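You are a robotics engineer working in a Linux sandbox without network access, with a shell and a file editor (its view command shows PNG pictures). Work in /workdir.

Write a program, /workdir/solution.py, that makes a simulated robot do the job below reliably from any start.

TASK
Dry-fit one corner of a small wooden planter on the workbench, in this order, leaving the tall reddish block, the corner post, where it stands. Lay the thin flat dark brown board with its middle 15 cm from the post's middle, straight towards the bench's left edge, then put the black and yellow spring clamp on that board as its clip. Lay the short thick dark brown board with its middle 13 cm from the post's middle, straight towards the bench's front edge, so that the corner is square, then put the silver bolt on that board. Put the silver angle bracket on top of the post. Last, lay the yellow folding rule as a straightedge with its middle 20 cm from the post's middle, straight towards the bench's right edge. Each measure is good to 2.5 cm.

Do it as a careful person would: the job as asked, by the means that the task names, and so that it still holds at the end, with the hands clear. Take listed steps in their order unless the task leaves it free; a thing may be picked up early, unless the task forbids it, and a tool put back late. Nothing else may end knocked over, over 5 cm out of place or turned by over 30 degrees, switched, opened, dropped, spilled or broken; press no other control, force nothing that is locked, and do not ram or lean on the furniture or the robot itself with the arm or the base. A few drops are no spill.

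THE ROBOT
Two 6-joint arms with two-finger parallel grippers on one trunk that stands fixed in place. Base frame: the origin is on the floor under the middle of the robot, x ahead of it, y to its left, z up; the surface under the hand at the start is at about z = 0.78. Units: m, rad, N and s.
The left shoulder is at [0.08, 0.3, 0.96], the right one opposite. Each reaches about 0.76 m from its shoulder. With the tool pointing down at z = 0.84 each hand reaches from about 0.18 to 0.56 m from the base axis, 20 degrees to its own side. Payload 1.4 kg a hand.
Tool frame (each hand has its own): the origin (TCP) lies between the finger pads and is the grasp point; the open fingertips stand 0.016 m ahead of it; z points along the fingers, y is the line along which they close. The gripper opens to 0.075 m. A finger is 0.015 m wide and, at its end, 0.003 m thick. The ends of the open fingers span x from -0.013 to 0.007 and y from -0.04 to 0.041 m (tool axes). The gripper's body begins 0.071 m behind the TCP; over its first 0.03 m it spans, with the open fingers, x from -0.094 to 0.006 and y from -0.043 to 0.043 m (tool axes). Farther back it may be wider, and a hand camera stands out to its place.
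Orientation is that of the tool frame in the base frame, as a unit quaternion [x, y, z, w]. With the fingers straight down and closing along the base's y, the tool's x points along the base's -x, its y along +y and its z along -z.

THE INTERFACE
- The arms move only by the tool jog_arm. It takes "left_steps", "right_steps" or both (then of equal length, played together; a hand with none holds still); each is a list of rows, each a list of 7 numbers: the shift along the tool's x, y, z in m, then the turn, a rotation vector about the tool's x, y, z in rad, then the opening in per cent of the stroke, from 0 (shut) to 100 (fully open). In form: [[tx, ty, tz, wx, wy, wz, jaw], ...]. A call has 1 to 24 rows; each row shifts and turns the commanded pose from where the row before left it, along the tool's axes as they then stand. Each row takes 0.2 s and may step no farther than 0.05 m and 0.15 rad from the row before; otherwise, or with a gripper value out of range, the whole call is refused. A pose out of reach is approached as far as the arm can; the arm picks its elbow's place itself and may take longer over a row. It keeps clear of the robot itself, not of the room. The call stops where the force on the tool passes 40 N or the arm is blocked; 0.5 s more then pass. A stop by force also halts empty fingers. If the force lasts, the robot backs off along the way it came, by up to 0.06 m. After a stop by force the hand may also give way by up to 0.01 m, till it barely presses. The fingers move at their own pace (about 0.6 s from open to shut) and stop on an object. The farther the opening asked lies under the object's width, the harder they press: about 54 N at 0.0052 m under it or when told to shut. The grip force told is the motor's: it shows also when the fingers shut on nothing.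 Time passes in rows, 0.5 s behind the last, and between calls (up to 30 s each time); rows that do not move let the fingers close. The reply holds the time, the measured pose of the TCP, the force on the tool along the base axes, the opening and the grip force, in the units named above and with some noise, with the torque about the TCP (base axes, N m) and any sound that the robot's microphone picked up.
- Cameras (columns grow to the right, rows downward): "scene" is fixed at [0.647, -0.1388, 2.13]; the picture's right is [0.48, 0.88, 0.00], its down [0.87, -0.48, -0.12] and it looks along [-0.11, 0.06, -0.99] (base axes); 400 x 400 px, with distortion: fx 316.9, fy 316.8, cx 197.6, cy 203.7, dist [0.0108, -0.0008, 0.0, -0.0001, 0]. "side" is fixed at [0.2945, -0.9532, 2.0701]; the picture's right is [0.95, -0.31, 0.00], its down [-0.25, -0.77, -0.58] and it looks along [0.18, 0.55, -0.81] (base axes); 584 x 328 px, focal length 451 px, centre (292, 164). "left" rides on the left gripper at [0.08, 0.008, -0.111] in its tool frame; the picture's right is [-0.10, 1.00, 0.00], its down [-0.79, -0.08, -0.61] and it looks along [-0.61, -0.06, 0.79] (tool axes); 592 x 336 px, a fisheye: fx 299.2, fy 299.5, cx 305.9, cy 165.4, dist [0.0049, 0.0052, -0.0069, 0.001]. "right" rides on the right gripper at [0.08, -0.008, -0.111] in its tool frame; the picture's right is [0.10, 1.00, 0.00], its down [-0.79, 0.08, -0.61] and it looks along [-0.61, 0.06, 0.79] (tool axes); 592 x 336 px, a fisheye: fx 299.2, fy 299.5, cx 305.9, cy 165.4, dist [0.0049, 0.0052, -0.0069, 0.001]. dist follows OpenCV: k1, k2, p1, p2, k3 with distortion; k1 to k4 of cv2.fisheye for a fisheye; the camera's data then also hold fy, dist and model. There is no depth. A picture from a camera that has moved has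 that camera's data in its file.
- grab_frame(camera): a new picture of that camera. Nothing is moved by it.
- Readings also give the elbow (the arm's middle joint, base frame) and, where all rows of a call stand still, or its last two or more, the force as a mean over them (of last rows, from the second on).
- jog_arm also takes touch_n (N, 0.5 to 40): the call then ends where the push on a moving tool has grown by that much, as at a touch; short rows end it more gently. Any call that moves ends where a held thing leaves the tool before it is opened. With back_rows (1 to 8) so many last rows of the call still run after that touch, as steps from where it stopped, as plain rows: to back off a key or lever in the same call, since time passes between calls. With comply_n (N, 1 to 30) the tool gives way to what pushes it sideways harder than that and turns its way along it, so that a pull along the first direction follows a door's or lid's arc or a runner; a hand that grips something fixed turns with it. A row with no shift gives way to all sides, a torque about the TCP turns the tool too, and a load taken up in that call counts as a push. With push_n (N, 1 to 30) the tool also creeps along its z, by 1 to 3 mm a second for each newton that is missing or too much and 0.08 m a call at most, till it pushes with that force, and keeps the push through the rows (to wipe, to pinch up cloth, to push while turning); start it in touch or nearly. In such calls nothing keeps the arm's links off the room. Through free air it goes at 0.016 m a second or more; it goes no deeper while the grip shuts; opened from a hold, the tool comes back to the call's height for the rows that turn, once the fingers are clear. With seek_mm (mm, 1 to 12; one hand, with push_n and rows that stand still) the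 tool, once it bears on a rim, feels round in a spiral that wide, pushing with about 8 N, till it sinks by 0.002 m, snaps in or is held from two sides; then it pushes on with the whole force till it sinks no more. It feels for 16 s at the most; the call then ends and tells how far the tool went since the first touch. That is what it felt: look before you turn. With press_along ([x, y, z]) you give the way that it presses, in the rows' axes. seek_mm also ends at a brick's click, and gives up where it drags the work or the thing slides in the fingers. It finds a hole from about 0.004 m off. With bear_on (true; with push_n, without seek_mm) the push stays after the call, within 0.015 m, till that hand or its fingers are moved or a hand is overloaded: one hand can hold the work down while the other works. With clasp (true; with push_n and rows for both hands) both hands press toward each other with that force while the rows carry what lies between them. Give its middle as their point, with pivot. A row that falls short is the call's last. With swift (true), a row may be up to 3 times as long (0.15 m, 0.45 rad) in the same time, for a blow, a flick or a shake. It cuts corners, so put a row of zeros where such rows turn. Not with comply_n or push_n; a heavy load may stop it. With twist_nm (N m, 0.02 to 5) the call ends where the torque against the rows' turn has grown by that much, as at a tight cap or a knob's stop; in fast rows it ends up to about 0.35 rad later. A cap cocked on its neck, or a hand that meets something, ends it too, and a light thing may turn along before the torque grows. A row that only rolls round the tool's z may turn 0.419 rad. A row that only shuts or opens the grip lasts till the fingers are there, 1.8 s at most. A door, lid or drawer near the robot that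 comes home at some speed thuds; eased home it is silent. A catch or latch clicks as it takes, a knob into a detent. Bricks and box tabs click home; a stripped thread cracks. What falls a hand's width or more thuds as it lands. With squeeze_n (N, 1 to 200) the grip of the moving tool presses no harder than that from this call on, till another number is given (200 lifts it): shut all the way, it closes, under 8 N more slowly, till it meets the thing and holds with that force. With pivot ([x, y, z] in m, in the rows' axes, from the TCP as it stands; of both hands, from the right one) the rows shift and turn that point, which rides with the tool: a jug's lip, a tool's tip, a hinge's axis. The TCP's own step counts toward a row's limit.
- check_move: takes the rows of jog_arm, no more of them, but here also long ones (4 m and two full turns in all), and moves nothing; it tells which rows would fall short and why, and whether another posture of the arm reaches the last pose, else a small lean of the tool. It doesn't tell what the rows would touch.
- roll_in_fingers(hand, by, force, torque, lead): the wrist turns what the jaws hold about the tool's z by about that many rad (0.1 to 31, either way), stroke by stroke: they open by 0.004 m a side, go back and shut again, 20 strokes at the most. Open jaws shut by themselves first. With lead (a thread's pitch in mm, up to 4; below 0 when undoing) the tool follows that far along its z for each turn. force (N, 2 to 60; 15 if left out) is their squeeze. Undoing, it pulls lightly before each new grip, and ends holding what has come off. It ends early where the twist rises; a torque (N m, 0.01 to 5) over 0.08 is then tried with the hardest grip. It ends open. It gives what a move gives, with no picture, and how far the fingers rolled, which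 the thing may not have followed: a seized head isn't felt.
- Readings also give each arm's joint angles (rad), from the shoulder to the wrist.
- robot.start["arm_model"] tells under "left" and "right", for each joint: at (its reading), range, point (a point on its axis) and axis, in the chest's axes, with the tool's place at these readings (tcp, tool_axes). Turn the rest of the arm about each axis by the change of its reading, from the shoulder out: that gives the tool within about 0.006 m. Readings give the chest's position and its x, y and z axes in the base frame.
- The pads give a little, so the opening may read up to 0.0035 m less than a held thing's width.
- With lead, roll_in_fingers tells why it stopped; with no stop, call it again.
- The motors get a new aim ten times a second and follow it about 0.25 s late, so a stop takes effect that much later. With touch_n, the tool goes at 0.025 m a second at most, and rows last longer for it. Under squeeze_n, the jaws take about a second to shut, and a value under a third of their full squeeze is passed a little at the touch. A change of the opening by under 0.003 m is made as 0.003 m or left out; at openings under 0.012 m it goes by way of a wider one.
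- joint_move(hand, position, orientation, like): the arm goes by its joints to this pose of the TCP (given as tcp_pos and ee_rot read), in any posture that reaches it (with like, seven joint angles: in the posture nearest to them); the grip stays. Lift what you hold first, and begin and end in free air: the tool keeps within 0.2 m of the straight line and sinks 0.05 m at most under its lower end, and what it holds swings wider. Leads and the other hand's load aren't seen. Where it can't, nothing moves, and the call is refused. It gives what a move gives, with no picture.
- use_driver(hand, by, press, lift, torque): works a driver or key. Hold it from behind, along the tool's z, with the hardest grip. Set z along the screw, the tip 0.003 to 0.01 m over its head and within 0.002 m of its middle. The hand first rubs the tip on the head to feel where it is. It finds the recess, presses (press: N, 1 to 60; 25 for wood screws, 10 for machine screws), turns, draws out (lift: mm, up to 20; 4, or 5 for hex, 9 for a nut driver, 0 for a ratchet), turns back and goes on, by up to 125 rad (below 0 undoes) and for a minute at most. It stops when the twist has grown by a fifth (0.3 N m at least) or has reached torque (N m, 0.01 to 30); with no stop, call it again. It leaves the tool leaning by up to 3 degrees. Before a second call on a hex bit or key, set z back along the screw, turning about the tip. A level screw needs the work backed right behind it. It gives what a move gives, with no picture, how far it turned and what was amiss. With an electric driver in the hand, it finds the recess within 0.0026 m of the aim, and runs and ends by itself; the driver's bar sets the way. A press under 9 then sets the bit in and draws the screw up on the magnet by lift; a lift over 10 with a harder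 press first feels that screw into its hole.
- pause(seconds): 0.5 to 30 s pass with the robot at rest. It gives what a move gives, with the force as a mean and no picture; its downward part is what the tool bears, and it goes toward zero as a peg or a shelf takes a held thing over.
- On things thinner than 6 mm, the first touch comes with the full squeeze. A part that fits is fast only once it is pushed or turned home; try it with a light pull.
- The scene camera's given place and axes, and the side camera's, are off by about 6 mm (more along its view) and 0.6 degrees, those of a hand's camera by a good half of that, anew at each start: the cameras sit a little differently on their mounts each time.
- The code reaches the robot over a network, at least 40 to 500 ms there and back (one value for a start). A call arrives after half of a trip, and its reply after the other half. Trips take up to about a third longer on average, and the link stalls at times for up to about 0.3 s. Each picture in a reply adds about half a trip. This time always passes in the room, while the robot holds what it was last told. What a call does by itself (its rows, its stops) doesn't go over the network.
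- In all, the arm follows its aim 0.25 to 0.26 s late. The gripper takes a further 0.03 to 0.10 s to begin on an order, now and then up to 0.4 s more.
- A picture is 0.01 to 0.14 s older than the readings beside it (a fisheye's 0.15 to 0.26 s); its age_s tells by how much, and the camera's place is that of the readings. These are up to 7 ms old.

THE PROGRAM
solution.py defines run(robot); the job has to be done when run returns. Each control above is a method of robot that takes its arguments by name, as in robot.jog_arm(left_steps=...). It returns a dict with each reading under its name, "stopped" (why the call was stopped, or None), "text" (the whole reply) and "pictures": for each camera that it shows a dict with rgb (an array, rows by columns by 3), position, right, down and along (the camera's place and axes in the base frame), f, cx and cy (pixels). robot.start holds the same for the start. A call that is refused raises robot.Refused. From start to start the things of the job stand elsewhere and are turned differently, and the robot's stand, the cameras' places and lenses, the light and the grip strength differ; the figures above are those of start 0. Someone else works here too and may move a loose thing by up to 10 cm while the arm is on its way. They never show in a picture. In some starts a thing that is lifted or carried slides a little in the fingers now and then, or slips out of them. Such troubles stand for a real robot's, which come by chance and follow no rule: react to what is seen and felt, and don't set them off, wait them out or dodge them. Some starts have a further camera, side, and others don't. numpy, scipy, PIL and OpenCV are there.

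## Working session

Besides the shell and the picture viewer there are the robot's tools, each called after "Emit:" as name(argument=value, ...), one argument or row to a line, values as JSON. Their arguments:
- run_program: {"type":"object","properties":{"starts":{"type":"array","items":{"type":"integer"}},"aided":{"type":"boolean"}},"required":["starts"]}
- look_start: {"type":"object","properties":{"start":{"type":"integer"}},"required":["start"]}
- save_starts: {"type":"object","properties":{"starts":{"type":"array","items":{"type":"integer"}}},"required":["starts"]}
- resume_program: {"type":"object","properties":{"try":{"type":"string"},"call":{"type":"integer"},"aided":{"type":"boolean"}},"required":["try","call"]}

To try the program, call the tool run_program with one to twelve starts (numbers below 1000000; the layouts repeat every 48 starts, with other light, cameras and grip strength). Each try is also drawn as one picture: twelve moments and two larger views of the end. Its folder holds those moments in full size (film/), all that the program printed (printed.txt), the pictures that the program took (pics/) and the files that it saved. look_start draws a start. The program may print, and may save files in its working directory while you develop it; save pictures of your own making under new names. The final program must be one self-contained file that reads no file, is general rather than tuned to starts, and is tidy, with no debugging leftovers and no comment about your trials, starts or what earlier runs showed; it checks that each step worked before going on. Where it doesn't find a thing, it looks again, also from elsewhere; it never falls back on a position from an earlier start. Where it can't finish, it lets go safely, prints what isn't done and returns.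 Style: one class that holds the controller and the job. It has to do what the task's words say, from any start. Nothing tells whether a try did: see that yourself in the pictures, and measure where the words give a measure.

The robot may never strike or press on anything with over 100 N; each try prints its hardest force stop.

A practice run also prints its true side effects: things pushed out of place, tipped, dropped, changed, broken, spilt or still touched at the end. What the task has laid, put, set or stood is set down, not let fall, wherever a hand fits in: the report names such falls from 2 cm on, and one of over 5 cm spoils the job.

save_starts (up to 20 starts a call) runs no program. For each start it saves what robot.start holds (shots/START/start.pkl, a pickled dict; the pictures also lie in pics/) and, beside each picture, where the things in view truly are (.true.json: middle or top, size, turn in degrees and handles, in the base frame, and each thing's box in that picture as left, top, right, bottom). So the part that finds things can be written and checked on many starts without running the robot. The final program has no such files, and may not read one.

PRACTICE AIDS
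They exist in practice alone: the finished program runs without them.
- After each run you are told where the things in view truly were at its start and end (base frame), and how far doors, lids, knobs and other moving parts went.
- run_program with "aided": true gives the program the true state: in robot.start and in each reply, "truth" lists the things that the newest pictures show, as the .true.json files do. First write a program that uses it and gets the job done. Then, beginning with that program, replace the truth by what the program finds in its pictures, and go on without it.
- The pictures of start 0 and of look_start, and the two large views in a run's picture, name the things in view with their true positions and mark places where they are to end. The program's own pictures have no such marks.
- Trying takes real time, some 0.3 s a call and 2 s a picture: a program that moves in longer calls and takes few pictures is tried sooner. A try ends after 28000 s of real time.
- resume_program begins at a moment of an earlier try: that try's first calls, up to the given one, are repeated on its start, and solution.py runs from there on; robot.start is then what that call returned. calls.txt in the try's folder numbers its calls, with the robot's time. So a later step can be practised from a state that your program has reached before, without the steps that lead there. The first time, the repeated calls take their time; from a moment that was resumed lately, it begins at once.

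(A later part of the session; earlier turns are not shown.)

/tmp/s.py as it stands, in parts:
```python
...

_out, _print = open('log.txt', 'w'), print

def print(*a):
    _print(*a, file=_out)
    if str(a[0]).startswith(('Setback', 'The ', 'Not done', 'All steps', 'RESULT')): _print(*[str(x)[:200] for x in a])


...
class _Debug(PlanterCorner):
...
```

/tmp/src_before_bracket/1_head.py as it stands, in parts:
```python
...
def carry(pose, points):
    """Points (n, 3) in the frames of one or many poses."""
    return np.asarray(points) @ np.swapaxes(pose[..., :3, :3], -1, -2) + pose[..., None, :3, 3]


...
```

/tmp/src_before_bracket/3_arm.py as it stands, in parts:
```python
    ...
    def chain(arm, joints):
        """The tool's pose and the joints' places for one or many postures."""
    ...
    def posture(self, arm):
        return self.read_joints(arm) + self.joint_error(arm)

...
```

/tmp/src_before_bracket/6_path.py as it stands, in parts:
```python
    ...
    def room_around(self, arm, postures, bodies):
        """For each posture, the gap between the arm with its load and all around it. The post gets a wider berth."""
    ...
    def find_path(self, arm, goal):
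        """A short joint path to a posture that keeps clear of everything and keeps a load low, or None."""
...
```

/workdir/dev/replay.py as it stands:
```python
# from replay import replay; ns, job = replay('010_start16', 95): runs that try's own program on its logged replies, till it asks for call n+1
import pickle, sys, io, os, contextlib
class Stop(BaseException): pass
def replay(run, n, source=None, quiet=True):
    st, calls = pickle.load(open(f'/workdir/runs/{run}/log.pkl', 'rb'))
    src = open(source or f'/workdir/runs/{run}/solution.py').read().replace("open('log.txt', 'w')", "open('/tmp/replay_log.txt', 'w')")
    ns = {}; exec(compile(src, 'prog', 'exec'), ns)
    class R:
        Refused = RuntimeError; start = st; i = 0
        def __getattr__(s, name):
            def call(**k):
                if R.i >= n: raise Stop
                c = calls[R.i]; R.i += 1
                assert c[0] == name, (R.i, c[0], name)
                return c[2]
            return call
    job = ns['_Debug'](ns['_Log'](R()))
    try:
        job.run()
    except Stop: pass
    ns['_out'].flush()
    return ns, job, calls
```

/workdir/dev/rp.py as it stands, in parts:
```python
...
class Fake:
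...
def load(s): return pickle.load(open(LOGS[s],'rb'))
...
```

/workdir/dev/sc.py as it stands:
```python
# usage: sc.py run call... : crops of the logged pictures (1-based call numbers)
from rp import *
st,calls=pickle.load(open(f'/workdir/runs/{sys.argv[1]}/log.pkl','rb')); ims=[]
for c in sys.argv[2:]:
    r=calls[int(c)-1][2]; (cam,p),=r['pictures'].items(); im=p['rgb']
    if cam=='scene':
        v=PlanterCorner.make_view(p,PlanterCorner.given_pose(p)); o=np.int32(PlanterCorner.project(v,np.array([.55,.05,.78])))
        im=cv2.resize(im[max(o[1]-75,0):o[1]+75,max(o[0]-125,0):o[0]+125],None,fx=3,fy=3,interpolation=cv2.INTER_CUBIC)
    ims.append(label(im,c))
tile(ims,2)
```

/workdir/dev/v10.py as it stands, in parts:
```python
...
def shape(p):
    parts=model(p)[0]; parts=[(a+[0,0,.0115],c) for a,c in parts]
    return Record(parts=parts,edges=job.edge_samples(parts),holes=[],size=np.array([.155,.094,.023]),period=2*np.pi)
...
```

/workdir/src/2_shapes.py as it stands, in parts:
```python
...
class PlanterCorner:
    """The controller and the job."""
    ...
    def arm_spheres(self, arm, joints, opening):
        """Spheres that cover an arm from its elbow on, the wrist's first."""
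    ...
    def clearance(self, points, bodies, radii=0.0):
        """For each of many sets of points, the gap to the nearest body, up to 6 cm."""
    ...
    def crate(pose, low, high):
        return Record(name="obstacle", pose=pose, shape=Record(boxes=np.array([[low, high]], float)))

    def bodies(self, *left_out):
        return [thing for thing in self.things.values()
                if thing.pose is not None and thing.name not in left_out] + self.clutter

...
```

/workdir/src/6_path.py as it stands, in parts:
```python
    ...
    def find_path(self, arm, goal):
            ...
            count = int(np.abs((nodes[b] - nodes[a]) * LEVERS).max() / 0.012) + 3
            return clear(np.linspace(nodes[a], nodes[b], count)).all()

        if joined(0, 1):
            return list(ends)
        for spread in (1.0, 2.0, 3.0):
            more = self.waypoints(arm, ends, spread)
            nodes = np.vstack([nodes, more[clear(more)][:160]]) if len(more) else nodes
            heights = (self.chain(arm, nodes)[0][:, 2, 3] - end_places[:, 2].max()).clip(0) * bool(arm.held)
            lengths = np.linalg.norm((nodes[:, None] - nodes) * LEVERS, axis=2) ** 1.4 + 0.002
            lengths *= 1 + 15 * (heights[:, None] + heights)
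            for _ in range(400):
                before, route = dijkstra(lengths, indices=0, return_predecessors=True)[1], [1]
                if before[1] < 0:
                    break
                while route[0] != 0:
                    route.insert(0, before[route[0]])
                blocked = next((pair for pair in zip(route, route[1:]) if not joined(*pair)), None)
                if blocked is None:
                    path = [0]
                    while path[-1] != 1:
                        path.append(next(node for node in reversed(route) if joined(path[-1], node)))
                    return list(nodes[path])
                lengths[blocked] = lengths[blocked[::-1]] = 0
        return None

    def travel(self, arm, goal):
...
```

Emit:
run_program(
  starts=[27,9,11,17,24,31],
  aided=true,
)

```text
start 27: the program ran to its end; ended at 452 s after 208 calls; force stops 0; side effects: none; picture: runs/013_start27/film.png
truly, at the start (base frame, m): walnut offcut middle [0.442, 0.035, 0.79], turned -90.0 degrees; workbench top top [0.71, 0.11, 0.78], turned -90.0 degrees; spring clamp middle [0.586, 0.201, 0.792], turned 110.0 degrees; walnut offcut middle [0.544, -0.206, 0.8], turned 0.0 degrees; bolt middle [0.618, -0.376, 0.789], turned -85.0 degrees; angle bracket middle [0.652, -0.115, 0.81], turned 43.0 degrees; cherry block middle [0.541, -0.095, 0.845], turned -90.0 degrees; folding rule middle [0.439, -0.392, 0.797], turned -90.0 degrees; left bench drawer middle [0.575, 0.372, 0.645], slid to 0.0 (shut 0.0, open 0.36); wood screw middle [0.706, 0.303, 0.809], turned -48.0 degrees; peg holder middle [0.7, 0.371, 0.826], turned -85.0 degrees; right bench drawer middle [0.575, -0.153, 0.645], slid to 0.0 (shut 0.0, open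 0.36); wood screw middle [0.694, 0.439, 0.809], turned -85.0 degrees; pencil middle [0.801, -0.43, 0.784], turned -90.0 degrees; wood screw middle [0.729, 0.587, 0.809], turned -47.0 degrees
truly, at the end (base frame, m): walnut offcut middle [0.533, 0.056, 0.79], turned -90.0 degrees; workbench top top [0.71, 0.11, 0.78], turned -90.0 degrees; spring clamp middle [0.534, 0.043, 0.812], turned 179.0 degrees; walnut offcut middle [0.409, -0.093, 0.8], turned 0.0 degrees; bolt middle [0.413, -0.098, 0.829], turned 0.0 degrees; angle bracket middle [0.547, -0.093, 0.94], turned -3.0 degrees; cherry block middle [0.541, -0.095, 0.845], turned -90.0 degrees; folding rule middle [0.54, -0.295, 0.797], turned 91.0 degrees
truly, parts that move: left bench drawer slides from 0 (shut) to 360 (open) mm: 0 at the start, 0 to 0 on the way, 0 at the end; right bench drawer slides from 0 (shut) to 360 (open) mm: 0 at the start, 0 to 0 on the way, 0 at the end; clamp screw turns from 0 (shut) to 360 (open) degrees: -0 at the start, -0 to -0 on the way, -0 at the end; clamp pad slides from -18 (shut) to 120 (open) mm: -0 at the start, -0 to -0 on the way, -0 at the end
Setback: no free way for the right arm
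Setback: no free way for the right arm
All steps are done and measured.
RESULT post 0 | thin  -8,1,0d,h20 clamp 1,-13,z22 thick -2,2,0d,h40 bolt 4,-5,z29 brack 6,2,z95 rule -1,0,1d,h34

start 9: the program ran to its end; ended at 491 s after 243 calls; force stops 0; side effects: none; picture: runs/013_start9/film.png
truly, at the start (base frame, m): walnut offcut middle [0.481, 0.094, 0.79], turned -90.0 degrees; workbench top top [0.71, 0.06, 0.78], turned -90.0 degrees; spring clamp middle [0.662, 0.234, 0.792], turned 8.0 degrees; walnut offcut middle [0.429, -0.186, 0.8], turned 0.0 degrees; bolt middle [0.69, -0.29, 0.789], turned -103.0 degrees; angle bracket middle [0.715, -0.096, 0.81], turned -64.0 degrees; cherry block middle [0.576, 0.06, 0.845], turned -90.0 degrees; folding rule middle [0.474, -0.436, 0.797], turned -90.0 degrees; left bench drawer middle [0.575, 0.322, 0.645], slid to 0.0 (shut 0.0, open 0.36); right bench drawer middle [0.575, -0.203, 0.645], slid to 0.0 (shut 0.0, open 0.36); peg holder middle [0.733, 0.37, 0.826], turned -85.0 degrees
truly, at the end (base frame, m): walnut offcut middle [0.575, 0.21, 0.79], turned -91.0 degrees; workbench top top [0.71, 0.06, 0.78], turned -90.0 degrees; spring clamp middle [0.576, 0.219, 0.812], turned 1.0 degrees; walnut offcut middle [0.446, 0.058, 0.8], turned 0.0 degrees; bolt middle [0.456, 0.064, 0.825], turned -20.0 degrees; angle bracket middle [0.586, 0.061, 0.94], turned -51.0 degrees; cherry block middle [0.576, 0.06, 0.845], turned -90.0 degrees; folding rule middle [0.563, -0.139, 0.797], turned 89.0 degrees
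truly, parts that move: left bench drawer slides from 0 (shut) to 360 (open) mm: 0 at the start, 0 to 0 on the way, 0 at the end; right bench drawer slides from 0 (shut) to 360 (open) mm: 0 at the start, 0 to 0 on the way, 0 at the end; clamp screw turns from 0 (shut) to 360 (open) degrees: -0 at the start, -0 to -0 on the way, -0 at the end; clamp pad slides from -18 (shut) to 120 (open) mm: -0 at the start, -0 to -0 on the way, -0 at the end
Setback (stop at call 159)
Setback: stopped in row 7 (right hand): the held thing left the tool; the commanded pose is now the measured one
All steps are done and measured.
RESULT post 0 | thin  -1,0,-1d,h20 clamp 1,9,z22 thick 0,-2,0d,h40 bolt 10,6,z25 brack 10,1,z95 rule -13,1,-1d,h34

start 11: the program ran to its end; ended at 432 s after 202 calls; force stops 0; side effects: none; picture: runs/013_start11/film.png
truly, at the start (base frame, m): walnut offcut middle [0.35, -0.065, 0.79], turned -90.0 degrees; workbench top top [0.61, 0.06, 0.78], turned -90.0 degrees; spring clamp middle [0.473, 0.004, 0.792], turned 15.0 degrees; walnut offcut middle [0.379, -0.27, 0.8], turned 0.0 degrees; bolt middle [0.457, -0.43, 0.789], turned 179.0 degrees; angle bracket middle [0.495, -0.243, 0.81], turned 55.0 degrees; cherry block middle [0.534, -0.106, 0.845], turned -90.0 degrees; folding rule middle [0.288, -0.378, 0.797], turned -90.0 degrees; wood screw middle [0.594, 0.364, 0.809], turned -85.0 degrees; peg holder middle [0.6, 0.296, 0.826], turned -85.0 degrees; wood screw middle [0.606, 0.228, 0.809], turned -48.0 degrees; wood screw middle [0.629, 0.512, 0.809], turned -47.0 degrees; pencil middle [0.701, -0.48, 0.784], turned -90.0 degrees; clamp holder middle [0.7, 0.501, 0.825], turned -84.0 degrees; wood screw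 middle [0.717, 0.515, 0.809], turned -84.0 degrees
truly, at the end (base frame, m): walnut offcut middle [0.53, 0.054, 0.79], turned -88.0 degrees; workbench top top [0.61, 0.06, 0.78], turned -90.0 degrees; spring clamp middle [0.53, 0.04, 0.812], turned -179.0 degrees; walnut offcut middle [0.399, -0.108, 0.8], turned -179.0 degrees; bolt middle [0.396, -0.108, 0.829], turned -179.0 degrees; angle bracket middle [0.541, -0.1, 0.94], turned 25.0 degrees; cherry block middle [0.534, -0.106, 0.845], turned -90.0 degrees; folding rule middle [0.54, -0.304, 0.797], turned 91.0 degrees; safety goggles middle [0.425, -0.315, 0.648], turned -90.0 degrees
truly, parts that move: left bench drawer slides from 0 (shut) to 360 (open) mm: 0 at the start, 0 to 0 on the way, 0 at the end; right bench drawer slides from 0 (shut) to 360 (open) mm: 0 at the start, 0 to 0 on the way, 0 at the end; clamp screw turns from 0 (shut) to 360 (open) degrees: -0 at the start, -0 to -0 on the way, -0 at the end; clamp pad slides from -18 (shut) to 120 (open) mm: -0 at the start, -0 to -0 on the way, -0 at the end
All steps are done and measured.
RESULT post 0 | thin  -4,10,2d,h20 clamp 0,-14,z22 thick -5,-2,1d,h40 bolt -3,0,z29 brack 7,6,z95 rule 6,2,1d,h34

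start 17: the program ran to its end; ended at 400 s after 183 calls; force stops 0; side effects: none; picture: runs/013_start17/film.png
truly, at the start (base frame, m): walnut offcut middle [0.289, 0.173, 0.79], turned -90.0 degrees; workbench top top [0.61, 0.16, 0.78], turned -90.0 degrees; spring clamp middle [0.409, 0.212, 0.792], turned -113.0 degrees; walnut offcut middle [0.3, -0.226, 0.8], turned 0.0 degrees; bolt middle [0.464, -0.328, 0.789], turned -144.0 degrees; angle bracket middle [0.539, -0.056, 0.81], turned 0.0 degrees; cherry block middle [0.455, 0.006, 0.845], turned -90.0 degrees; folding rule middle [0.515, -0.303, 0.797], turned -90.0 degrees; peg holder middle [0.6, 0.391, 0.826], turned -85.0 degrees; pencil middle [0.701, -0.38, 0.784], turned -90.0 degrees; wood screw middle [0.629, 0.607, 0.809], turned -47.0 degrees; clamp holder middle [0.7, 0.596, 0.825], turned -84.0 degrees
truly, at the end (base frame, m): walnut offcut middle [0.452, 0.16, 0.79], turned -90.0 degrees; workbench top top [0.61, 0.16, 0.78], turned -90.0 degrees; spring clamp middle [0.454, 0.148, 0.812], turned -178.0 degrees; walnut offcut middle [0.324, 0.003, 0.8], turned 0.0 degrees; bolt middle [0.311, 0.004, 0.829], turned 180.0 degrees; angle bracket middle [0.459, 0.006, 0.94], turned -48.0 degrees; cherry block middle [0.455, 0.006, 0.845], turned -90.0 degrees; folding rule middle [0.456, -0.196, 0.797], turned 91.0 degrees
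truly, parts that move: clamp pad slides from -18 (shut) to 120 (open) mm: -0 at the start, -0 to -0 on the way, -0 at the end; right bench drawer slides from 0 (shut) to 360 (open) mm: 0 at the start, 0 to 0 on the way, 0 at the end; clamp screw turns from 0 (shut) to 360 (open) degrees: -0 at the start, -0 to -0 on the way, -0 at the end
All steps are done and measured.
RESULT post 0 | thin  -3,4,0d,h20 clamp 2,-12,z22 thick -1,-3,0d,h40 bolt -13,1,z29 brack 4,0,z95 rule 1,-2,1d,h34

start 24: the program ran to its end; ended at 435 s after 218 calls; force stops 0; side effects: none; picture: runs/013_start24/film.png
truly, at the start (base frame, m): walnut offcut middle [0.464, 0.255, 0.79], turned -90.0 degrees; workbench top top [0.66, 0.16, 0.78], turned -90.0 degrees; spring clamp middle [0.613, 0.281, 0.792], turned 78.0 degrees; walnut offcut middle [0.367, -0.107, 0.8], turned 0.0 degrees; bolt middle [0.658, -0.267, 0.789], turned -167.0 degrees; angle bracket middle [0.553, -0.173, 0.81], turned -20.0 degrees; cherry block middle [0.563, 0.033, 0.845], turned -90.0 degrees; folding rule middle [0.468, -0.24, 0.797], turned -90.0 degrees; left bench drawer middle [0.525, 0.422, 0.645], slid to 0.0 (shut 0.0, open 0.36); right bench drawer middle [0.525, -0.103, 0.645], slid to 0.0 (shut 0.0, open 0.36); peg holder middle [0.693, 0.47, 0.826], turned -85.0 degrees; pencil middle [0.751, -0.38, 0.784], turned -90.0 degrees; wood screw middle [0.687, 0.538, 0.809], turned -85.0 degrees
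truly, at the end (base frame, m): walnut offcut middle [0.565, 0.184, 0.79], turned -90.0 degrees; workbench top top [0.66, 0.16, 0.78], turned -90.0 degrees; spring clamp middle [0.567, 0.19, 0.812], turned 2.0 degrees; walnut offcut middle [0.43, 0.033, 0.8], turned 1.0 degrees; bolt middle [0.424, 0.036, 0.827], turned 177.0 degrees; angle bracket middle [0.572, 0.038, 0.94], turned 29.0 degrees; cherry block middle [0.563, 0.033, 0.845], turned -90.0 degrees; folding rule middle [0.564, -0.166, 0.797], turned 90.0 degrees
truly, parts that move: left bench drawer slides from 0 (shut) to 360 (open) mm: 0 at the start, 0 to 0 on the way, 0 at the end; right bench drawer slides from 0 (shut) to 360 (open) mm: 0 at the start, 0 to 0 on the way, 0 at the end; clamp pad slides from -18 (shut) to 120 (open) mm: -0 at the start, -0 to -0 on the way, -0 at the end; clamp screw turns from 0 (shut) to 360 (open) degrees: -0 at the start, -0 to -0 on the way, -0 at the end
Setback (stop at call 137)
Setback: stopped in row 6 (right hand): the held thing left the tool; the commanded pose is now the measured one
All steps are done and measured.
RESULT post 0 | thin  2,1,0d,h20 clamp 2,6,z22 thick -3,0,1d,h40 bolt -6,3,z27 brack 9,5,z95 rule 1,1,0d,h34

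start 31: the program ran to its end; ended at 634 s after 291 calls; force stops 0; side effects: none; picture: runs/013_start31/film.png
truly, at the start (base frame, m): walnut offcut middle [0.374, 0.204, 0.79], turned -90.0 degrees; workbench top top [0.66, 0.11, 0.78], turned -90.0 degrees; spring clamp middle [0.529, 0.152, 0.792], turned 83.0 degrees; walnut offcut middle [0.558, -0.21, 0.8], turned 0.0 degrees; bolt middle [0.458, -0.286, 0.789], turned -147.0 degrees; angle bracket middle [0.663, -0.225, 0.81], turned -89.0 degrees; cherry block middle [0.55, -0.033, 0.845], turned -90.0 degrees; folding rule middle [0.402, -0.36, 0.797], turned -90.0 degrees; left bench drawer middle [0.525, 0.372, 0.645], slid to 0.0 (shut 0.0, open 0.36); right bench drawer middle [0.525, -0.153, 0.645], slid to 0.0 (shut 0.0, open 0.36); wood screw middle [0.697, 0.352, 0.809], turned -48.0 degrees; peg holder middle [0.691, 0.42, 0.826], turned -85.0 degrees; wood screw middle [0.685, 0.488, 0.809], turned -85.0 degrees; pencil middle [0.751, -0.43, 0.784], turned -90.0 degrees
truly, at the end (base frame, m): walnut offcut middle [0.553, 0.117, 0.79], turned -90.0 degrees; workbench top top [0.66, 0.11, 0.78], turned -90.0 degrees; spring clamp middle [0.552, 0.103, 0.812], turned -179.0 degrees; walnut offcut middle [0.422, -0.031, 0.8], turned 180.0 degrees; bolt middle [0.421, -0.029, 0.829], turned 179.0 degrees; angle bracket middle [0.556, -0.039, 0.94], turned -60.0 degrees; cherry block middle [0.55, -0.033, 0.845], turned -90.0 degrees; folding rule middle [0.55, -0.222, 0.797], turned -90.0 degrees
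truly, parts that move: left bench drawer slides from 0 (shut) to 360 (open) mm: 0 at the start, 0 to 0 on the way, 0 at the end; right bench drawer slides from 0 (shut) to 360 (open) mm: 0 at the start, 0 to 0 on the way, 0 at the end; clamp pad slides from -18 (shut) to 120 (open) mm: -0 at the start, -0 to -0 on the way, -0 at the end; clamp screw turns from 0 (shut) to 360 (open) degrees: -0 at the start, -0 to -0 on the way, -0 at the end
Setback: no free way for the right arm
All steps are done and measured.
RESULT post 0 | thin  3,0,0d,h20 clamp -1,-14,z22 thick 2,2,0d,h40 bolt -1,2,z29 brack 6,-6,z95 rule 0,11,0d,h34
```

```bash
cd /workdir; for s in 9 24; do echo == $s; grep -v -E 'track|rival' runs/013_start$s/log.txt | grep -B8 -A32 'STOP' | cut -c1-200; done
```

```text
== 9
[153 330s]       glide [0.4 1.2 0.8] F [-5.  0.  0.] w74.5
[154 333s]       feel  [-0.7  0.1  4.6] F [-7.  0.  0.] w74.5
[155 334s]       feel  [3.4 1.9 1.2] F [-5. -1.  1.] w74.5
[156 335s]       feel  [-0.5 -1.  -1.5] F [12.  0. -2.] w74.5
[157 337s]       fingers 0 -> 56.0 N 58.2 F [4. 0. 0.]
[158 338s]       glide [ 1.5 -0.6 -0. ] F [ 8. -1. -1.] w56.0
[158 338s] PUT bolt [0.461 0.063 0.82 ] yaw-9 exit [0.    0.    0.035]
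Setback (stop at call 159)
   [159] STOP stopped in row 7 (right hand): the held thing left the tool; the commanded pose is now the measured one
Setback: stopped in row 7 (right hand): the held thing left the tool; the commanded pose is now the measured one
[162 346s]       fingers 75 -> 74.5 N 0.0 F [-0.  0.  0.]
[163 347s]       glide [ 0.6 -1.4  0.3] F [ 1. -0. -2.] w74.5
[166 352s]    adopt bolt 0.40/1.00 (-2 -1 -6d)
[166 352s] survey thin *(0 -1 2d) post*(12 7 -0d) thick*(0 -1 1d) rule*(2 2 0d) clamp*(-0 1 0d) brack*(-0 2 1d) bolt(-2 -1 -6d)
[169 359s]    look right reg [-1.2 -0.5  0.1] h121
[169 359s]    inspect bolt 1 0.48/1.00 (1 2 0d)
[169 359s]    adopt bolt 0.48/1.00 (1 2 0d)
[169 359s] PICK bolt right w58 open75 tilt42 slant0 cost4.9 at [ 0.648 -0.177  0.797] entry [0.    0.    0.035]
[172 363s]    look right reg [-0.7 -1.4  0.5] h85
[172 363s]    fit bolt 0.48/1.00 was (1 2 0d) now (-5 -0 11d)
[172 363s]    reconciled (-5 -0 11d) tool [0.  0.  0.1]
[173 365s]       glide [ 0.9 -0.5  0.7] F [ 6.  1. -1.] w74.5
[174 367s]       feel  [0.3 2.4 1.9] F [-3. -1.  2.] w74.5
[175 368s]       feel  [ 1.5  0.2 -1.1] F [-4.  0.  0.] w74.5
[176 370s]       fingers 0 -> 57.0 N 58.3 F [-3. -0.  0.]
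[177 371s]       glide [-0.9  0.7 -1.9] F [-1. -0. -3.] w57.0
[177 371s] PUT bolt [0.461 0.063 0.82 ] yaw-9 exit [0.    0.    0.035]
[180 378s]    look right UNREGISTERED [0. 0. 0.] h117
[181 379s]       glide [-0.1 -1.8 -6.1] F [-0. -1. -2.] w57.0
[182 380s]       glide [-0.5  0.2  2.2] F [-1. -1. -1.] w57.0
[183 382s]       feel  [0.1 1.5 3.4] F [2. 0. 4.] w57.0
[184 383s]       feel  [2.1 0.7 3.4] F [-6. -4.  3.] w57.0
[185 384s]       feel  [0.9 2.3 3.4] F [-6. -4.  3.] w57.0
[186 385s]       feel  [3.2 0.5 3.6] F [1. 2. 4.] w57.0
[187 386s]       glide [-0.3  0.2  0.1] F [-3.  0.  1.] w57.0
[188 388s]       fingers 75 -> 75.0 N 0.0 F [-2.  1.  2.]
[189 389s]       glide [-0.   0.5  0.5] F [ 0.  0. -3.] w75.0
[192 392s]    look right reg [ 2.  -1.5 -3.5] h187
[192 392s]    inspect bolt 1 0.71/1.00 (-0 -2 -2d)
[192 392s]    adopt bolt 0.71/1.00 (-0 -2 -2d)
[195 398s] survey thin *(0 -1 2d) post*(12 7 -0d) thick*(0 -1 1d) rule*(2 2 0d) clamp*(-0 1 0d) brack*(-0 2 1d) bolt*(-0 -2 -2d)
== 24
[131 274s]       glide [-3.1 -3.6 -5.5] F [ 4.  1. -2.] w43.7
[132 276s]       glide [-1.9 -0.5  0.3] F [-5. -1. -1.] w43.7
[133 278s]       feel  [0.7 1.4 5.1] F [ 1. -1.  3.] w43.7
[134 279s]       feel  [ 0.7 -1.6 -1.5] F [-12.  -0.   1.] w43.7
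[135 280s]       fingers 0 -> 8.4 N 51.0 F [-3. -0.  1.]
[136 282s]       glide [-2.8  1.1 -2.6] F [-0. -1. -3.] w8.4
[136 282s] PUT bolt [0.424 0.029 0.82 ] yaw-179 exit [0.    0.    0.035]
Setback (stop at call 137)
   [137] STOP stopped in row 6 (right hand): the held thing left the tool; the commanded pose is now the measured one
Setback: stopped in row 6 (right hand): the held thing left the tool; the commanded pose is now the measured one
[140 289s]       fingers 44 -> 44.1 N 0.0 F [0. 1. 0.]
[141 290s]       glide [1.1 0.5 0.3] F [ 0. -0. -3.] w44.1
[144 294s]    adopt bolt 0.29/1.00 (1 -1 -5d)
[144 294s] survey thin *(1 -4 2d) post*(-3 -5 -1d) thick*(-0 1 -0d) rule*(-3 3 -0d) clamp*(2 -1 -1d) brack*(-3 1 0d) bolt(1 -1 -5d)
[147 301s]    look right reg [-0.4  0.2  1.4] h147
[147 301s]    inspect bolt 1 0.59/1.00 (-2 0 3d)
[147 301s]    adopt bolt 0.59/1.00 (-2 0 3d)
[147 301s] PICK bolt right w10 open44 tilt24 slant0 cost4.7 at [ 0.59  -0.23   0.798] entry [0.    0.    0.035]
[150 304s]    look right reg [-0.3  1.7  1.1] h124
[150 304s]    fit bolt 0.56/1.00 was (-2 0 3d) now (0 1 4d)
[150 304s]    reconciled (0 1 4d) tool [-0. -0. -0.]
[151 306s]       glide [ 0.3 -1.4  1.7] F [-7. -0.  0.] w44.1
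[152 308s]       feel  [-0.8  0.3 -1.9] F [-2. -1.  3.] w44.1
[153 310s]       fingers 0 -> 8.4 N 51.3 F [-1. -1.  2.]
[154 312s]       glide [-1.3 -2.2 -2.3] F [-1.  0. -4.] w8.4
[154 312s] PUT bolt [0.424 0.029 0.82 ] yaw-179 exit [0.    0.    0.035]
[157 318s]    look right reg [ 1.  -2.4 -1.5] h159
[158 320s]       glide [ 1.2  2.6 -0.3] F [-2. -4. -1.] w8.4
[159 322s]       feel  [ 0.9 -0.5  1.6] F [1. 2. 3.] w8.4
[160 323s]       glide [0. 0. 0.] F [1. 1. 3.] w8.4
[161 324s]       fingers 44 -> 44.5 N 0.0 F [-1.  0.  2.]
[162 326s]       glide [0.4 0.5 0.9] F [ 1.  1. -2.] w44.5
[165 329s]    look right reg [ 0.7 -1.9 -1. ] h210
[165 329s]    inspect bolt 1 0.77/0.90 (1 -1 4d)
[165 329s]    adopt bolt 0.77/0.90 (1 -1 4d)
[168 335s] survey thin *(1 -4 2d) post*(-3 -5 -1d) thick*(-0 1 -0d) rule*(-3 3 -0d) clamp*(2 -1 -1d) brack*(-3 1 0d) bolt*(1 -1 4d)
[168 335s] PICK bracket right w40 open74 tilt42 slant0 cost3.0 at [ 0.519 -0.167  0.815] entry [0.    0.    0.035]
[171 343s]    look right reg [ 0.1  0.1 -0. ] h101
[171 343s]    fit bracket 0.66/0.83 was (-3 1 0d) now (-2 2 -0d)
[171 343s]    reconciled (-2 2 -0d) tool [-0. -0.  0.]
[172 345s]       glide [-3.2 -0.6 -4.2] F [-3. -2.  1.] w74.5
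```

```bash
cd /workdir; for s in 31; do echo == $s; grep -v -E '  (glide|feel|fingers|look|fit|reconciled|adopt)|track|rival' runs/013_start$s/log.txt | cut -c1-200; done; grep -B4 -A4 'no free way' runs/013_start27/log.txt | cut -c1-200
```

```text
== 31
[3 10s] survey thin *(4 -4 1d) post*(17 13 -2d) thick*(-0 2 1d) rule*(2 6 0d) clamp(-0 -2 1d) brack(-13 -14 92d) bolt(2 3 177d)
[30 76s] sweep  thin *(2 -2 1d) post*(18 12 -0d) thick*(-2 3 1d) rule*(0 7 0d) clamp*(-0 1 -1d) brack*(-3 3 1d) bolt*(-1 4 1d) S [17. 10. -2. -8.]
[33 110s] survey thin *(0 -1 1d) post*(1 2 -0d) thick*(-2 2 1d) rule*(-0 4 0d) clamp*(-1 2 -1d) brack*(-2 2 1d) bolt*(-1 2 1d)
[33 110s] PICK clamp left w57 open75 tilt24 slant0 cost4.3 at [0.554 0.173 0.799] entry [0.    0.    0.043]
[41 130s] PUT clamp [0.51 0.36 0.78] yaw180 exit [0.    0.    0.043]
[53 150s]    inspect clamp 1 0.60/0.84 (-3 -2 -0d)
[56 155s] survey thin *(0 -1 1d) post*(1 2 -0d) thick*(-2 2 1d) rule*(-0 4 0d) clamp*(-3 -2 -0d) brack*(-2 2 1d) bolt*(-1 2 1d)
[56 155s] PICK thin board left w60 open75 tilt24 slant0 cost3.0 at [0.375 0.227 0.799] entry [0.    0.    0.035]
[65 177s] PUT thin board [0.551 0.119 0.78 ] yaw90 exit [0.    0.    0.035]
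[79 200s] survey thin *(-0 -2 1d) post*(1 2 -0d) thick*(-2 2 1d) rule*(-0 4 0d) clamp*(-3 -2 -0d) brack*(-2 2 1d) bolt*(-1 2 1d)
[79 200s] PICK clamp left w57 open75 tilt24 slant0 cost2.2 at [0.485 0.359 0.799] entry [0.    0.    0.043]
[86 216s] PUT clamp [0.554 0.127 0.8  ] yaw-179 exit [0.    0.    0.043]
[97 233s]    inspect clamp 1 0.50/0.90 (-2 -1 0d)
[100 239s] survey thin *(-0 -2 1d) post*(1 2 -0d) thick*(-2 2 1d) rule*(-0 4 0d) clamp*(-2 -1 0d) brack*(-2 2 1d) bolt*(-1 2 1d)
[100 239s] PICK thick board right w50 open75 tilt24 slant0 cost1.3 at [ 0.545 -0.206  0.801] entry [0.    0.    0.051]
[107 259s] PUT thick board [ 0.421 -0.031  0.78 ] yaw180 exit [0.    0.    0.051]
Setback: no free way for the right arm
[108 266s] PUT thick board [ 0.43 -0.16  0.78] yaw150 exit [0.    0.    0.051]
[120 286s] survey thin *(-0 -2 1d) post*(1 2 -0d) thick*(1 3 -1d) rule*(-0 4 0d) clamp*(-2 -1 0d) brack*(-2 2 1d) bolt*(-1 2 1d)
[120 286s] PICK thick board right w50 open75 tilt6 slant0 cost3.6 at [ 0.428 -0.157  0.801] entry [0.    0.    0.051]
[127 306s] PUT thick board [ 0.39 -0.08  0.78] yaw120 exit [0.    0.    0.051]
[141 333s] survey thin *(-0 -2 1d) post*(1 2 -0d) thick*(1 2 0d) rule*(-0 4 0d) clamp*(-2 -1 0d) brack*(-2 2 1d) bolt*(-1 2 1d)
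[141 333s] PICK thick board left w50 open75 tilt24 slant0 cost1.4 at [ 0.384 -0.066  0.801] entry [0.    0.    0.051]
[148 352s] PUT thick board [ 0.421 -0.031  0.78 ] yaw180 exit [0.    0.    0.051]
[161 375s] survey thin *(-0 -2 1d) post*(1 2 -0d) thick*(1 1 1d) rule*(-0 4 0d) clamp*(-2 -1 0d) brack*(-2 2 1d) bolt*(-1 2 1d)
[161 375s] PICK bolt right w10 open44 tilt18 slant0 cost3.0 at [ 0.456 -0.284  0.798] entry [0.    0.    0.035]
[168 391s] PUT bolt [ 0.421 -0.028  0.82 ] yaw-179 exit [0.    0.    0.035]
[181 411s]    inspect bolt 1 0.70/0.90 (0 2 1d)
[184 417s] survey thin *(-0 -2 1d) post*(1 2 -0d) thick*(1 1 1d) rule*(-0 4 0d) clamp*(-2 -1 0d) brack*(-2 2 1d) bolt*(0 2 1d)
[184 417s] PICK bracket right w3 open37 tilt48 slant0 cost3.9 at [ 0.66  -0.192  0.821] entry [0.    0.    0.051]
[192 436s] PUT bracket [ 0.554 -0.036  0.91 ] yaw-60 exit [0.    0.    0.051]
[204 455s]    inspect bracket 1 0.73/1.00 (-2 2 1d)
[207 461s] survey thin *(-0 -2 1d) post*(1 2 -0d) thick*(1 1 1d) rule*(-0 4 0d) clamp*(-2 -1 0d) brack*(-2 2 1d) bolt*(0 2 1d)
[207 461s] PICK rule right w17 open51 tilt12 slant0 cost1.9 at [ 0.403 -0.351  0.801] entry [0.    0.    0.035]
[214 477s] PUT rule [ 0.551 -0.231  0.78 ] yaw-90 exit [0.    0.    0.035]
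[227 503s] survey thin *(-0 -2 1d) post*(1 2 -0d) thick*(1 1 1d) rule*(-1 22 0d) clamp*(-2 -1 0d) brack*(-2 2 1d) bolt*(0 2 1d)
[227 503s] PICK rule right w17 open51 tilt6 slant0 cost2.8 at [ 0.551 -0.209  0.8  ] entry [0.    0.    0.035]
[236 524s] PUT rule [ 0.551 -0.231  0.78 ] yaw-90 exit [0.    0.    0.035]
[248 548s] survey thin *(-0 -2 1d) post*(1 2 -0d) thick*(1 1 1d) rule*(-2 7 0d) clamp*(-2 -1 0d) brack*(-2 2 1d) bolt*(0 2 1d)
[248 548s] PICK rule right w17 open51 tilt6 slant0 cost2.8 at [ 0.55  -0.205  0.8  ] entry [0.    0.    0.035]
[257 566s] PUT rule [ 0.551 -0.231  0.78 ] yaw-90 exit [0.    0.    0.035]
[269 589s] survey thin *(-0 -2 1d) post*(1 2 -0d) thick*(1 1 1d) rule*(-1 14 -0d) clamp*(-2 -1 0d) brack*(-2 2 1d) bolt*(0 2 1d)
[269 589s] PICK rule right w17 open51 tilt6 slant0 cost2.7 at [ 0.55  -0.212  0.8  ] entry [0.    0.    0.035]
[278 609s] PUT rule [ 0.551 -0.231  0.78 ] yaw-90 exit [0.    0.    0.035]
[290 631s] survey thin *(-0 -2 1d) post*(1 2 -0d) thick*(1 1 1d) rule*(-2 10 -0d) clamp*(-2 -1 0d) brack*(-2 2 1d) bolt*(0 2 1d)
All steps are done and measured.
RESULT post 0 | thin  3,0,0d,h20 clamp -1,-14,z22 thick 2,2,0d,h40 bolt -1,2,z29 brack 6,-6,z95 rule 0,11,0d,h34
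[82 206s]       feel  [-0.1  1.9  0.4] F [-2. -1.  2.] w67.0
[83 208s]       fingers 0 -> 50.0 N 51.6 F [-1. -1.  2.]
[84 210s]       glide [ 1.  -0.7 -4.8] F [ 1.  2. -3.] w50.0
[84 210s] PUT thick board [ 0.43 -0.16  0.78] yaw120 exit [0.    0.    0.051]
Setback: no free way for the right arm
[85 217s] PUT thick board [ 0.43 -0.16  0.78] yaw120 exit [0.    0.    0.051]
[86 225s] PUT thick board [ 0.43 -0.16  0.78] yaw120 exit [0.    0.    0.051]
[88 233s]       feel  [-0.   0.3 -5. ] F [2. 0. 0.] w50.0
[89 235s]       feel  [ 1.7 -0.1 -2.4] F [0. 1. 1.] w50.0
--
[103 258s]       feel  [-2.2  0.9 -1.1] F [-0. -0. -1.] w74.8
[104 259s]       fingers 0 -> 49.7 N 52.1 F [ 4.  0. -0.]
[105 261s]       glide [-1.6  0.  -4. ] F [ 5.  2. -3.] w49.7
[105 261s] PUT thick board [ 0.402 -0.095  0.78 ] yaw180 exit [0.    0.    0.051]
Setback: no free way for the right arm
[106 269s] PUT thick board [ 0.43 -0.2   0.78] yaw150 exit [-0.011  0.001  0.041]
[109 273s]    look right reg [ 0.9 -0.3 -1. ] h147
[110 275s]       glide [-0.5  1.  -1. ] F [-8. -3. -2.] w49.7
[111 277s]       feel  [-3.2 -1.9 -0.1] F [-4.  0.  3.] w49.7
```

```bash
cd /workdir/dev; cat > r1.py <<'E'
from replay import *
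import numpy as np
run,n=sys.argv[1],int(sys.argv[2])
src=open(f'/workdir/runs/{run}/solution.py').read()+'''
_fp=_Debug.find_path; _F=[]
def _find(s,arm,goal):
    r=_fp(s,arm,goal)
    if r is None:
        import pickle
        _F.append((arm.side,goal)); raise KeyboardInterrupt
    return r
_Debug.find_path=_find
'''
open('/tmp/s_%s.py'%run,'w').write(src)
import replay as R
class J: pass
try:
    st, calls = pickle.load(open(f'/workdir/runs/{run}/log.pkl', 'rb'))
    src=src.replace("open('log.txt', 'w')", "open('/tmp/replay_log.txt', 'w')")
    ns={}; exec(compile(src,'prog','exec'),ns)
    class Rb:
        Refused = RuntimeError; start = st; i = 0
        def __getattr__(s, name):
            def call(**k):
                c = calls[Rb.i]; Rb.i += 1
                assert c[0] == name, (Rb.i, c[0], name)
                return c[2]
            return call
    job = ns['_Debug'](ns['_Log'](Rb())); job.run()
except KeyboardInterrupt: pass
side,goal=ns['_F'][0]; arm=job.arms[side]
state=dict(start=st,reply=job.reply,cal=job.calibration,bench=job.bench,clutter=[(c.pose,c.shape.boxes) for c in job.clutter],poses={n:t.pose for n,t in job.things.items()},side=side,goal=goal,held=arm.held and arm.held.name,load=arm.grip and arm.grip.load,opening=arm.opening)
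pickle.dump(state,open(f'/tmp/fp_{run}.pkl','wb')); print(Rb.i)
E
export OMP_NUM_THREADS=1; python r1.py 013_start31 108 & python r1.py 013_start27 85; wait; python sc.py 013_start31 227 248 269 290
```

```text
107
84
```

View /workdir/view/m.png

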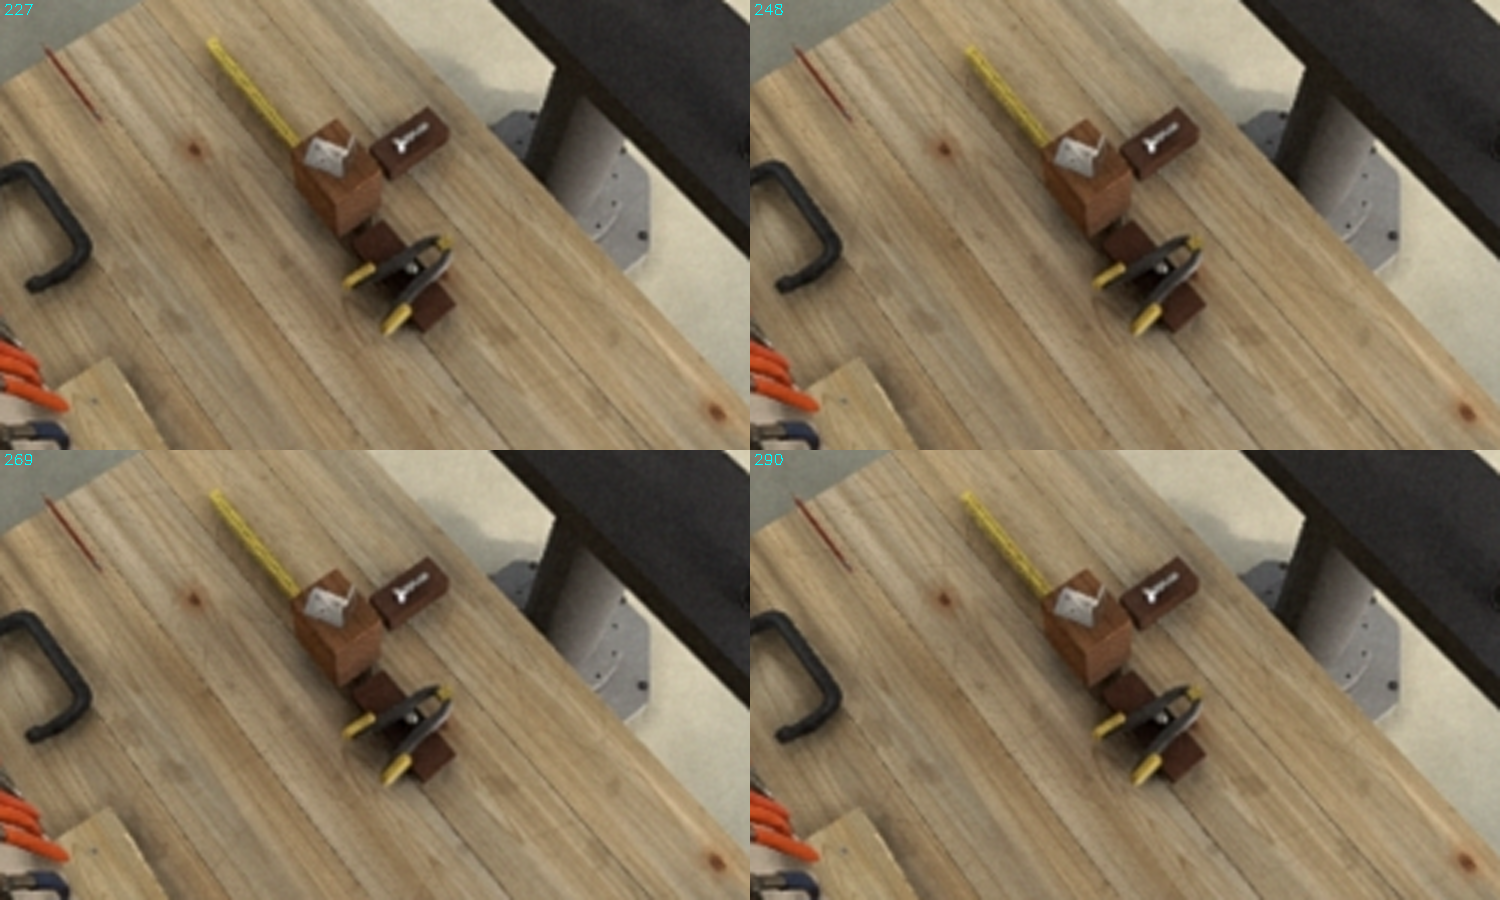

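```bash
cd /workdir/dev; cat > fp.py <<'E'
from rp import *
import time
def restore(run):
    S=pickle.load(open(f'/tmp/fp_{run}.pkl','rb')); job=PlanterCorner(Fake(S['start'])); job.reply=S['reply']; job.calibration=S['cal']; job.bench=S['bench']
    job.clutter=[job.crate(p,*b[0]) for p,b in S['clutter']]
    for n,p in S['poses'].items(): job.things[n].pose=p; job.things[n].shape=job.things[n].shapes[0]
    arm=job.arms[S['side']]; arm.opening=S['opening']
    if S['held']: arm.held=job.things[S['held']]; arm.grip=Record(load=S['load'])
    return job,arm,S['goal']
if __name__=='__main__':
  for run in sys.argv[1:]:
    job,arm,goal=restore(run); bodies=job.bodies(arm.held.name if arm.held else None)
    q=np.linspace(job.posture(arm),goal,11); print(q[[0,-1]].round(2)); print(job.chain(arm,q)[0][[0,-1],:3,3].round(3))
    print('room',(job.room_around(arm,q,bodies)*1e3).round(0))
    pts,r=job.arm_spheres(arm,q,.05); 
    for b in bodies+[job.trunk]:
        c=job.clearance(pts,[b],r); l=job.clearance(carry(job.chain(arm,q)[0]@arm.grip.load,arm.held.shape.skin),[b])
        if min(c.min(),l.min())<.04: print(b.name,(c*1e3).round(0),(l*1e3).round(0))
    print('floor',(((pts[...,2]-r).min(1)-.78)*1e3).round(0))
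    for k in range(3):
        t0=time.time(); p=job.find_path(arm,goal); print(None if p is None else job.chain(arm,np.array(p))[0][:,:3,3].round(3).tolist(),'%.1fs'%(time.time()-t0))
E
OMP_NUM_THREADS=1 python fp.py 013_start31 013_start27
```

```text
[[0.2  0.73 1.37 0.64 1.65 0.17]
 [0.7  0.58 1.65 0.58 1.83 0.65]]
[[ 0.541 -0.206  0.847]
 [ 0.409 -0.031  0.836]]
room [ 34.  36.  23.  10.  -1.  -7. -16. -12.   2.  12.  23.]
post [60. 55. 35. 15. -1. -7.  6. 11. 16. 26. 40.] [ 60.  60.  57.  37.  19.   1. -16. -12.   3.  19.  35.]
bracket [60. 60. 60. 60. 60. 60. 60. 60. 60. 60. 60.] [34. 44. 54. 60. 60. 60. 60. 60. 60. 60. 60.]
floor [50. 49. 48. 46. 45. 44. 43. 42. 41. 40. 39.]
None 4.9s
None 4.8s
None 5.2s
[[ 0.12  1.    0.85  1.07  1.45  0.12]
 [ 0.45  0.56  1.65  0.95  1.36 -1.64]]
[[ 0.557 -0.213  0.851]
 [ 0.416 -0.136  0.841]]
room [ 18.   9.  -1.  -7.  -9.   1. -13. -15.  -2.   5.  16.]
post [ 28.  15.  -1.  -7.  -9.   2. -13. -15.  -2.   8.  24.] [38. 26. 16.  7.  0.  4.  2.  4. 21. 32. 36.]
rule [60. 60. 60. 60. 60. 60. 60. 60. 60. 60. 60.] [53. 42. 34. 29. 28. 28. 31. 34. 38. 45. 56.]
floor [50. 51. 51. 51. 51. 51. 50. 49. 48. 46. 44.]
None 5.8s
None 5.6s
None 5.6s
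```

```bash
cd /workdir/dev; cat > fp2.py <<'E'
from fp import *
import rp
s=rp.src.replace("            heights = (self.chain(arm, nodes)","            print('nodes',len(more),len(nodes)); self.N=nodes; self.J=joined\n            heights = (self.chain(arm, nodes)").replace("                lengths[blocked] = lengths[blocked[::-1]] = 0\n","                lengths[blocked] = lengths[blocked[::-1]] = 0\n            print('iters',_)\n")
ns={}; exec(compile(s,'v','exec'),ns); PlanterCorner.find_path=ns['PlanterCorner'].find_path
for run in sys.argv[1:]:
    job,arm,goal=restore(run); print(job.find_path(arm,goal) is not None); N=job.N; P=job.chain(arm,N)[0][:,:3,3]
    a=[k for k in range(2,len(N)) if job.J(0,k)]; b=[k for k in range(2,len(N)) if job.J(k,1)]
    print(len(a),len(b),len(set(a)&set(b))); print(P[b][:8].round(2)); print(P[list(set(a)&set(b))][:5].round(2))
E
OMP_NUM_THREADS=1 python fp2.py 013_start31 013_start27
```

```text
nodes 900 162
iters 399
nodes 900 322
iters 399
nodes 890 482
iters 399
False
264 161 3
[[ 0.4  -0.04  0.85]
 [ 0.41 -0.07  0.86]
 [ 0.39 -0.05  0.85]
 [ 0.41 -0.04  0.87]
 [ 0.38 -0.01  0.93]
 [ 0.39 -0.07  0.89]
 [ 0.39 -0.03  0.89]
 [ 0.4  -0.03  0.84]]
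[[ 0.3  -0.21  0.97]
 [ 0.29 -0.18  0.85]
 [ 0.35 -0.17  0.9 ]]
nodes 900 162
iters 399
nodes 893 322
iters 399
nodes 857 482
iters 399
False
136 212 2
[[ 0.41 -0.14  0.86]
 [ 0.41 -0.16  0.86]
 [ 0.39 -0.15  0.86]
 [ 0.41 -0.15  0.88]
 [ 0.38 -0.11  0.93]
 [ 0.4  -0.16  0.9 ]
 [ 0.4  -0.14  0.89]
 [ 0.41 -0.13  0.85]]
[[ 0.31 -0.27  0.97]
 [ 0.3  -0.32  0.98]]
```

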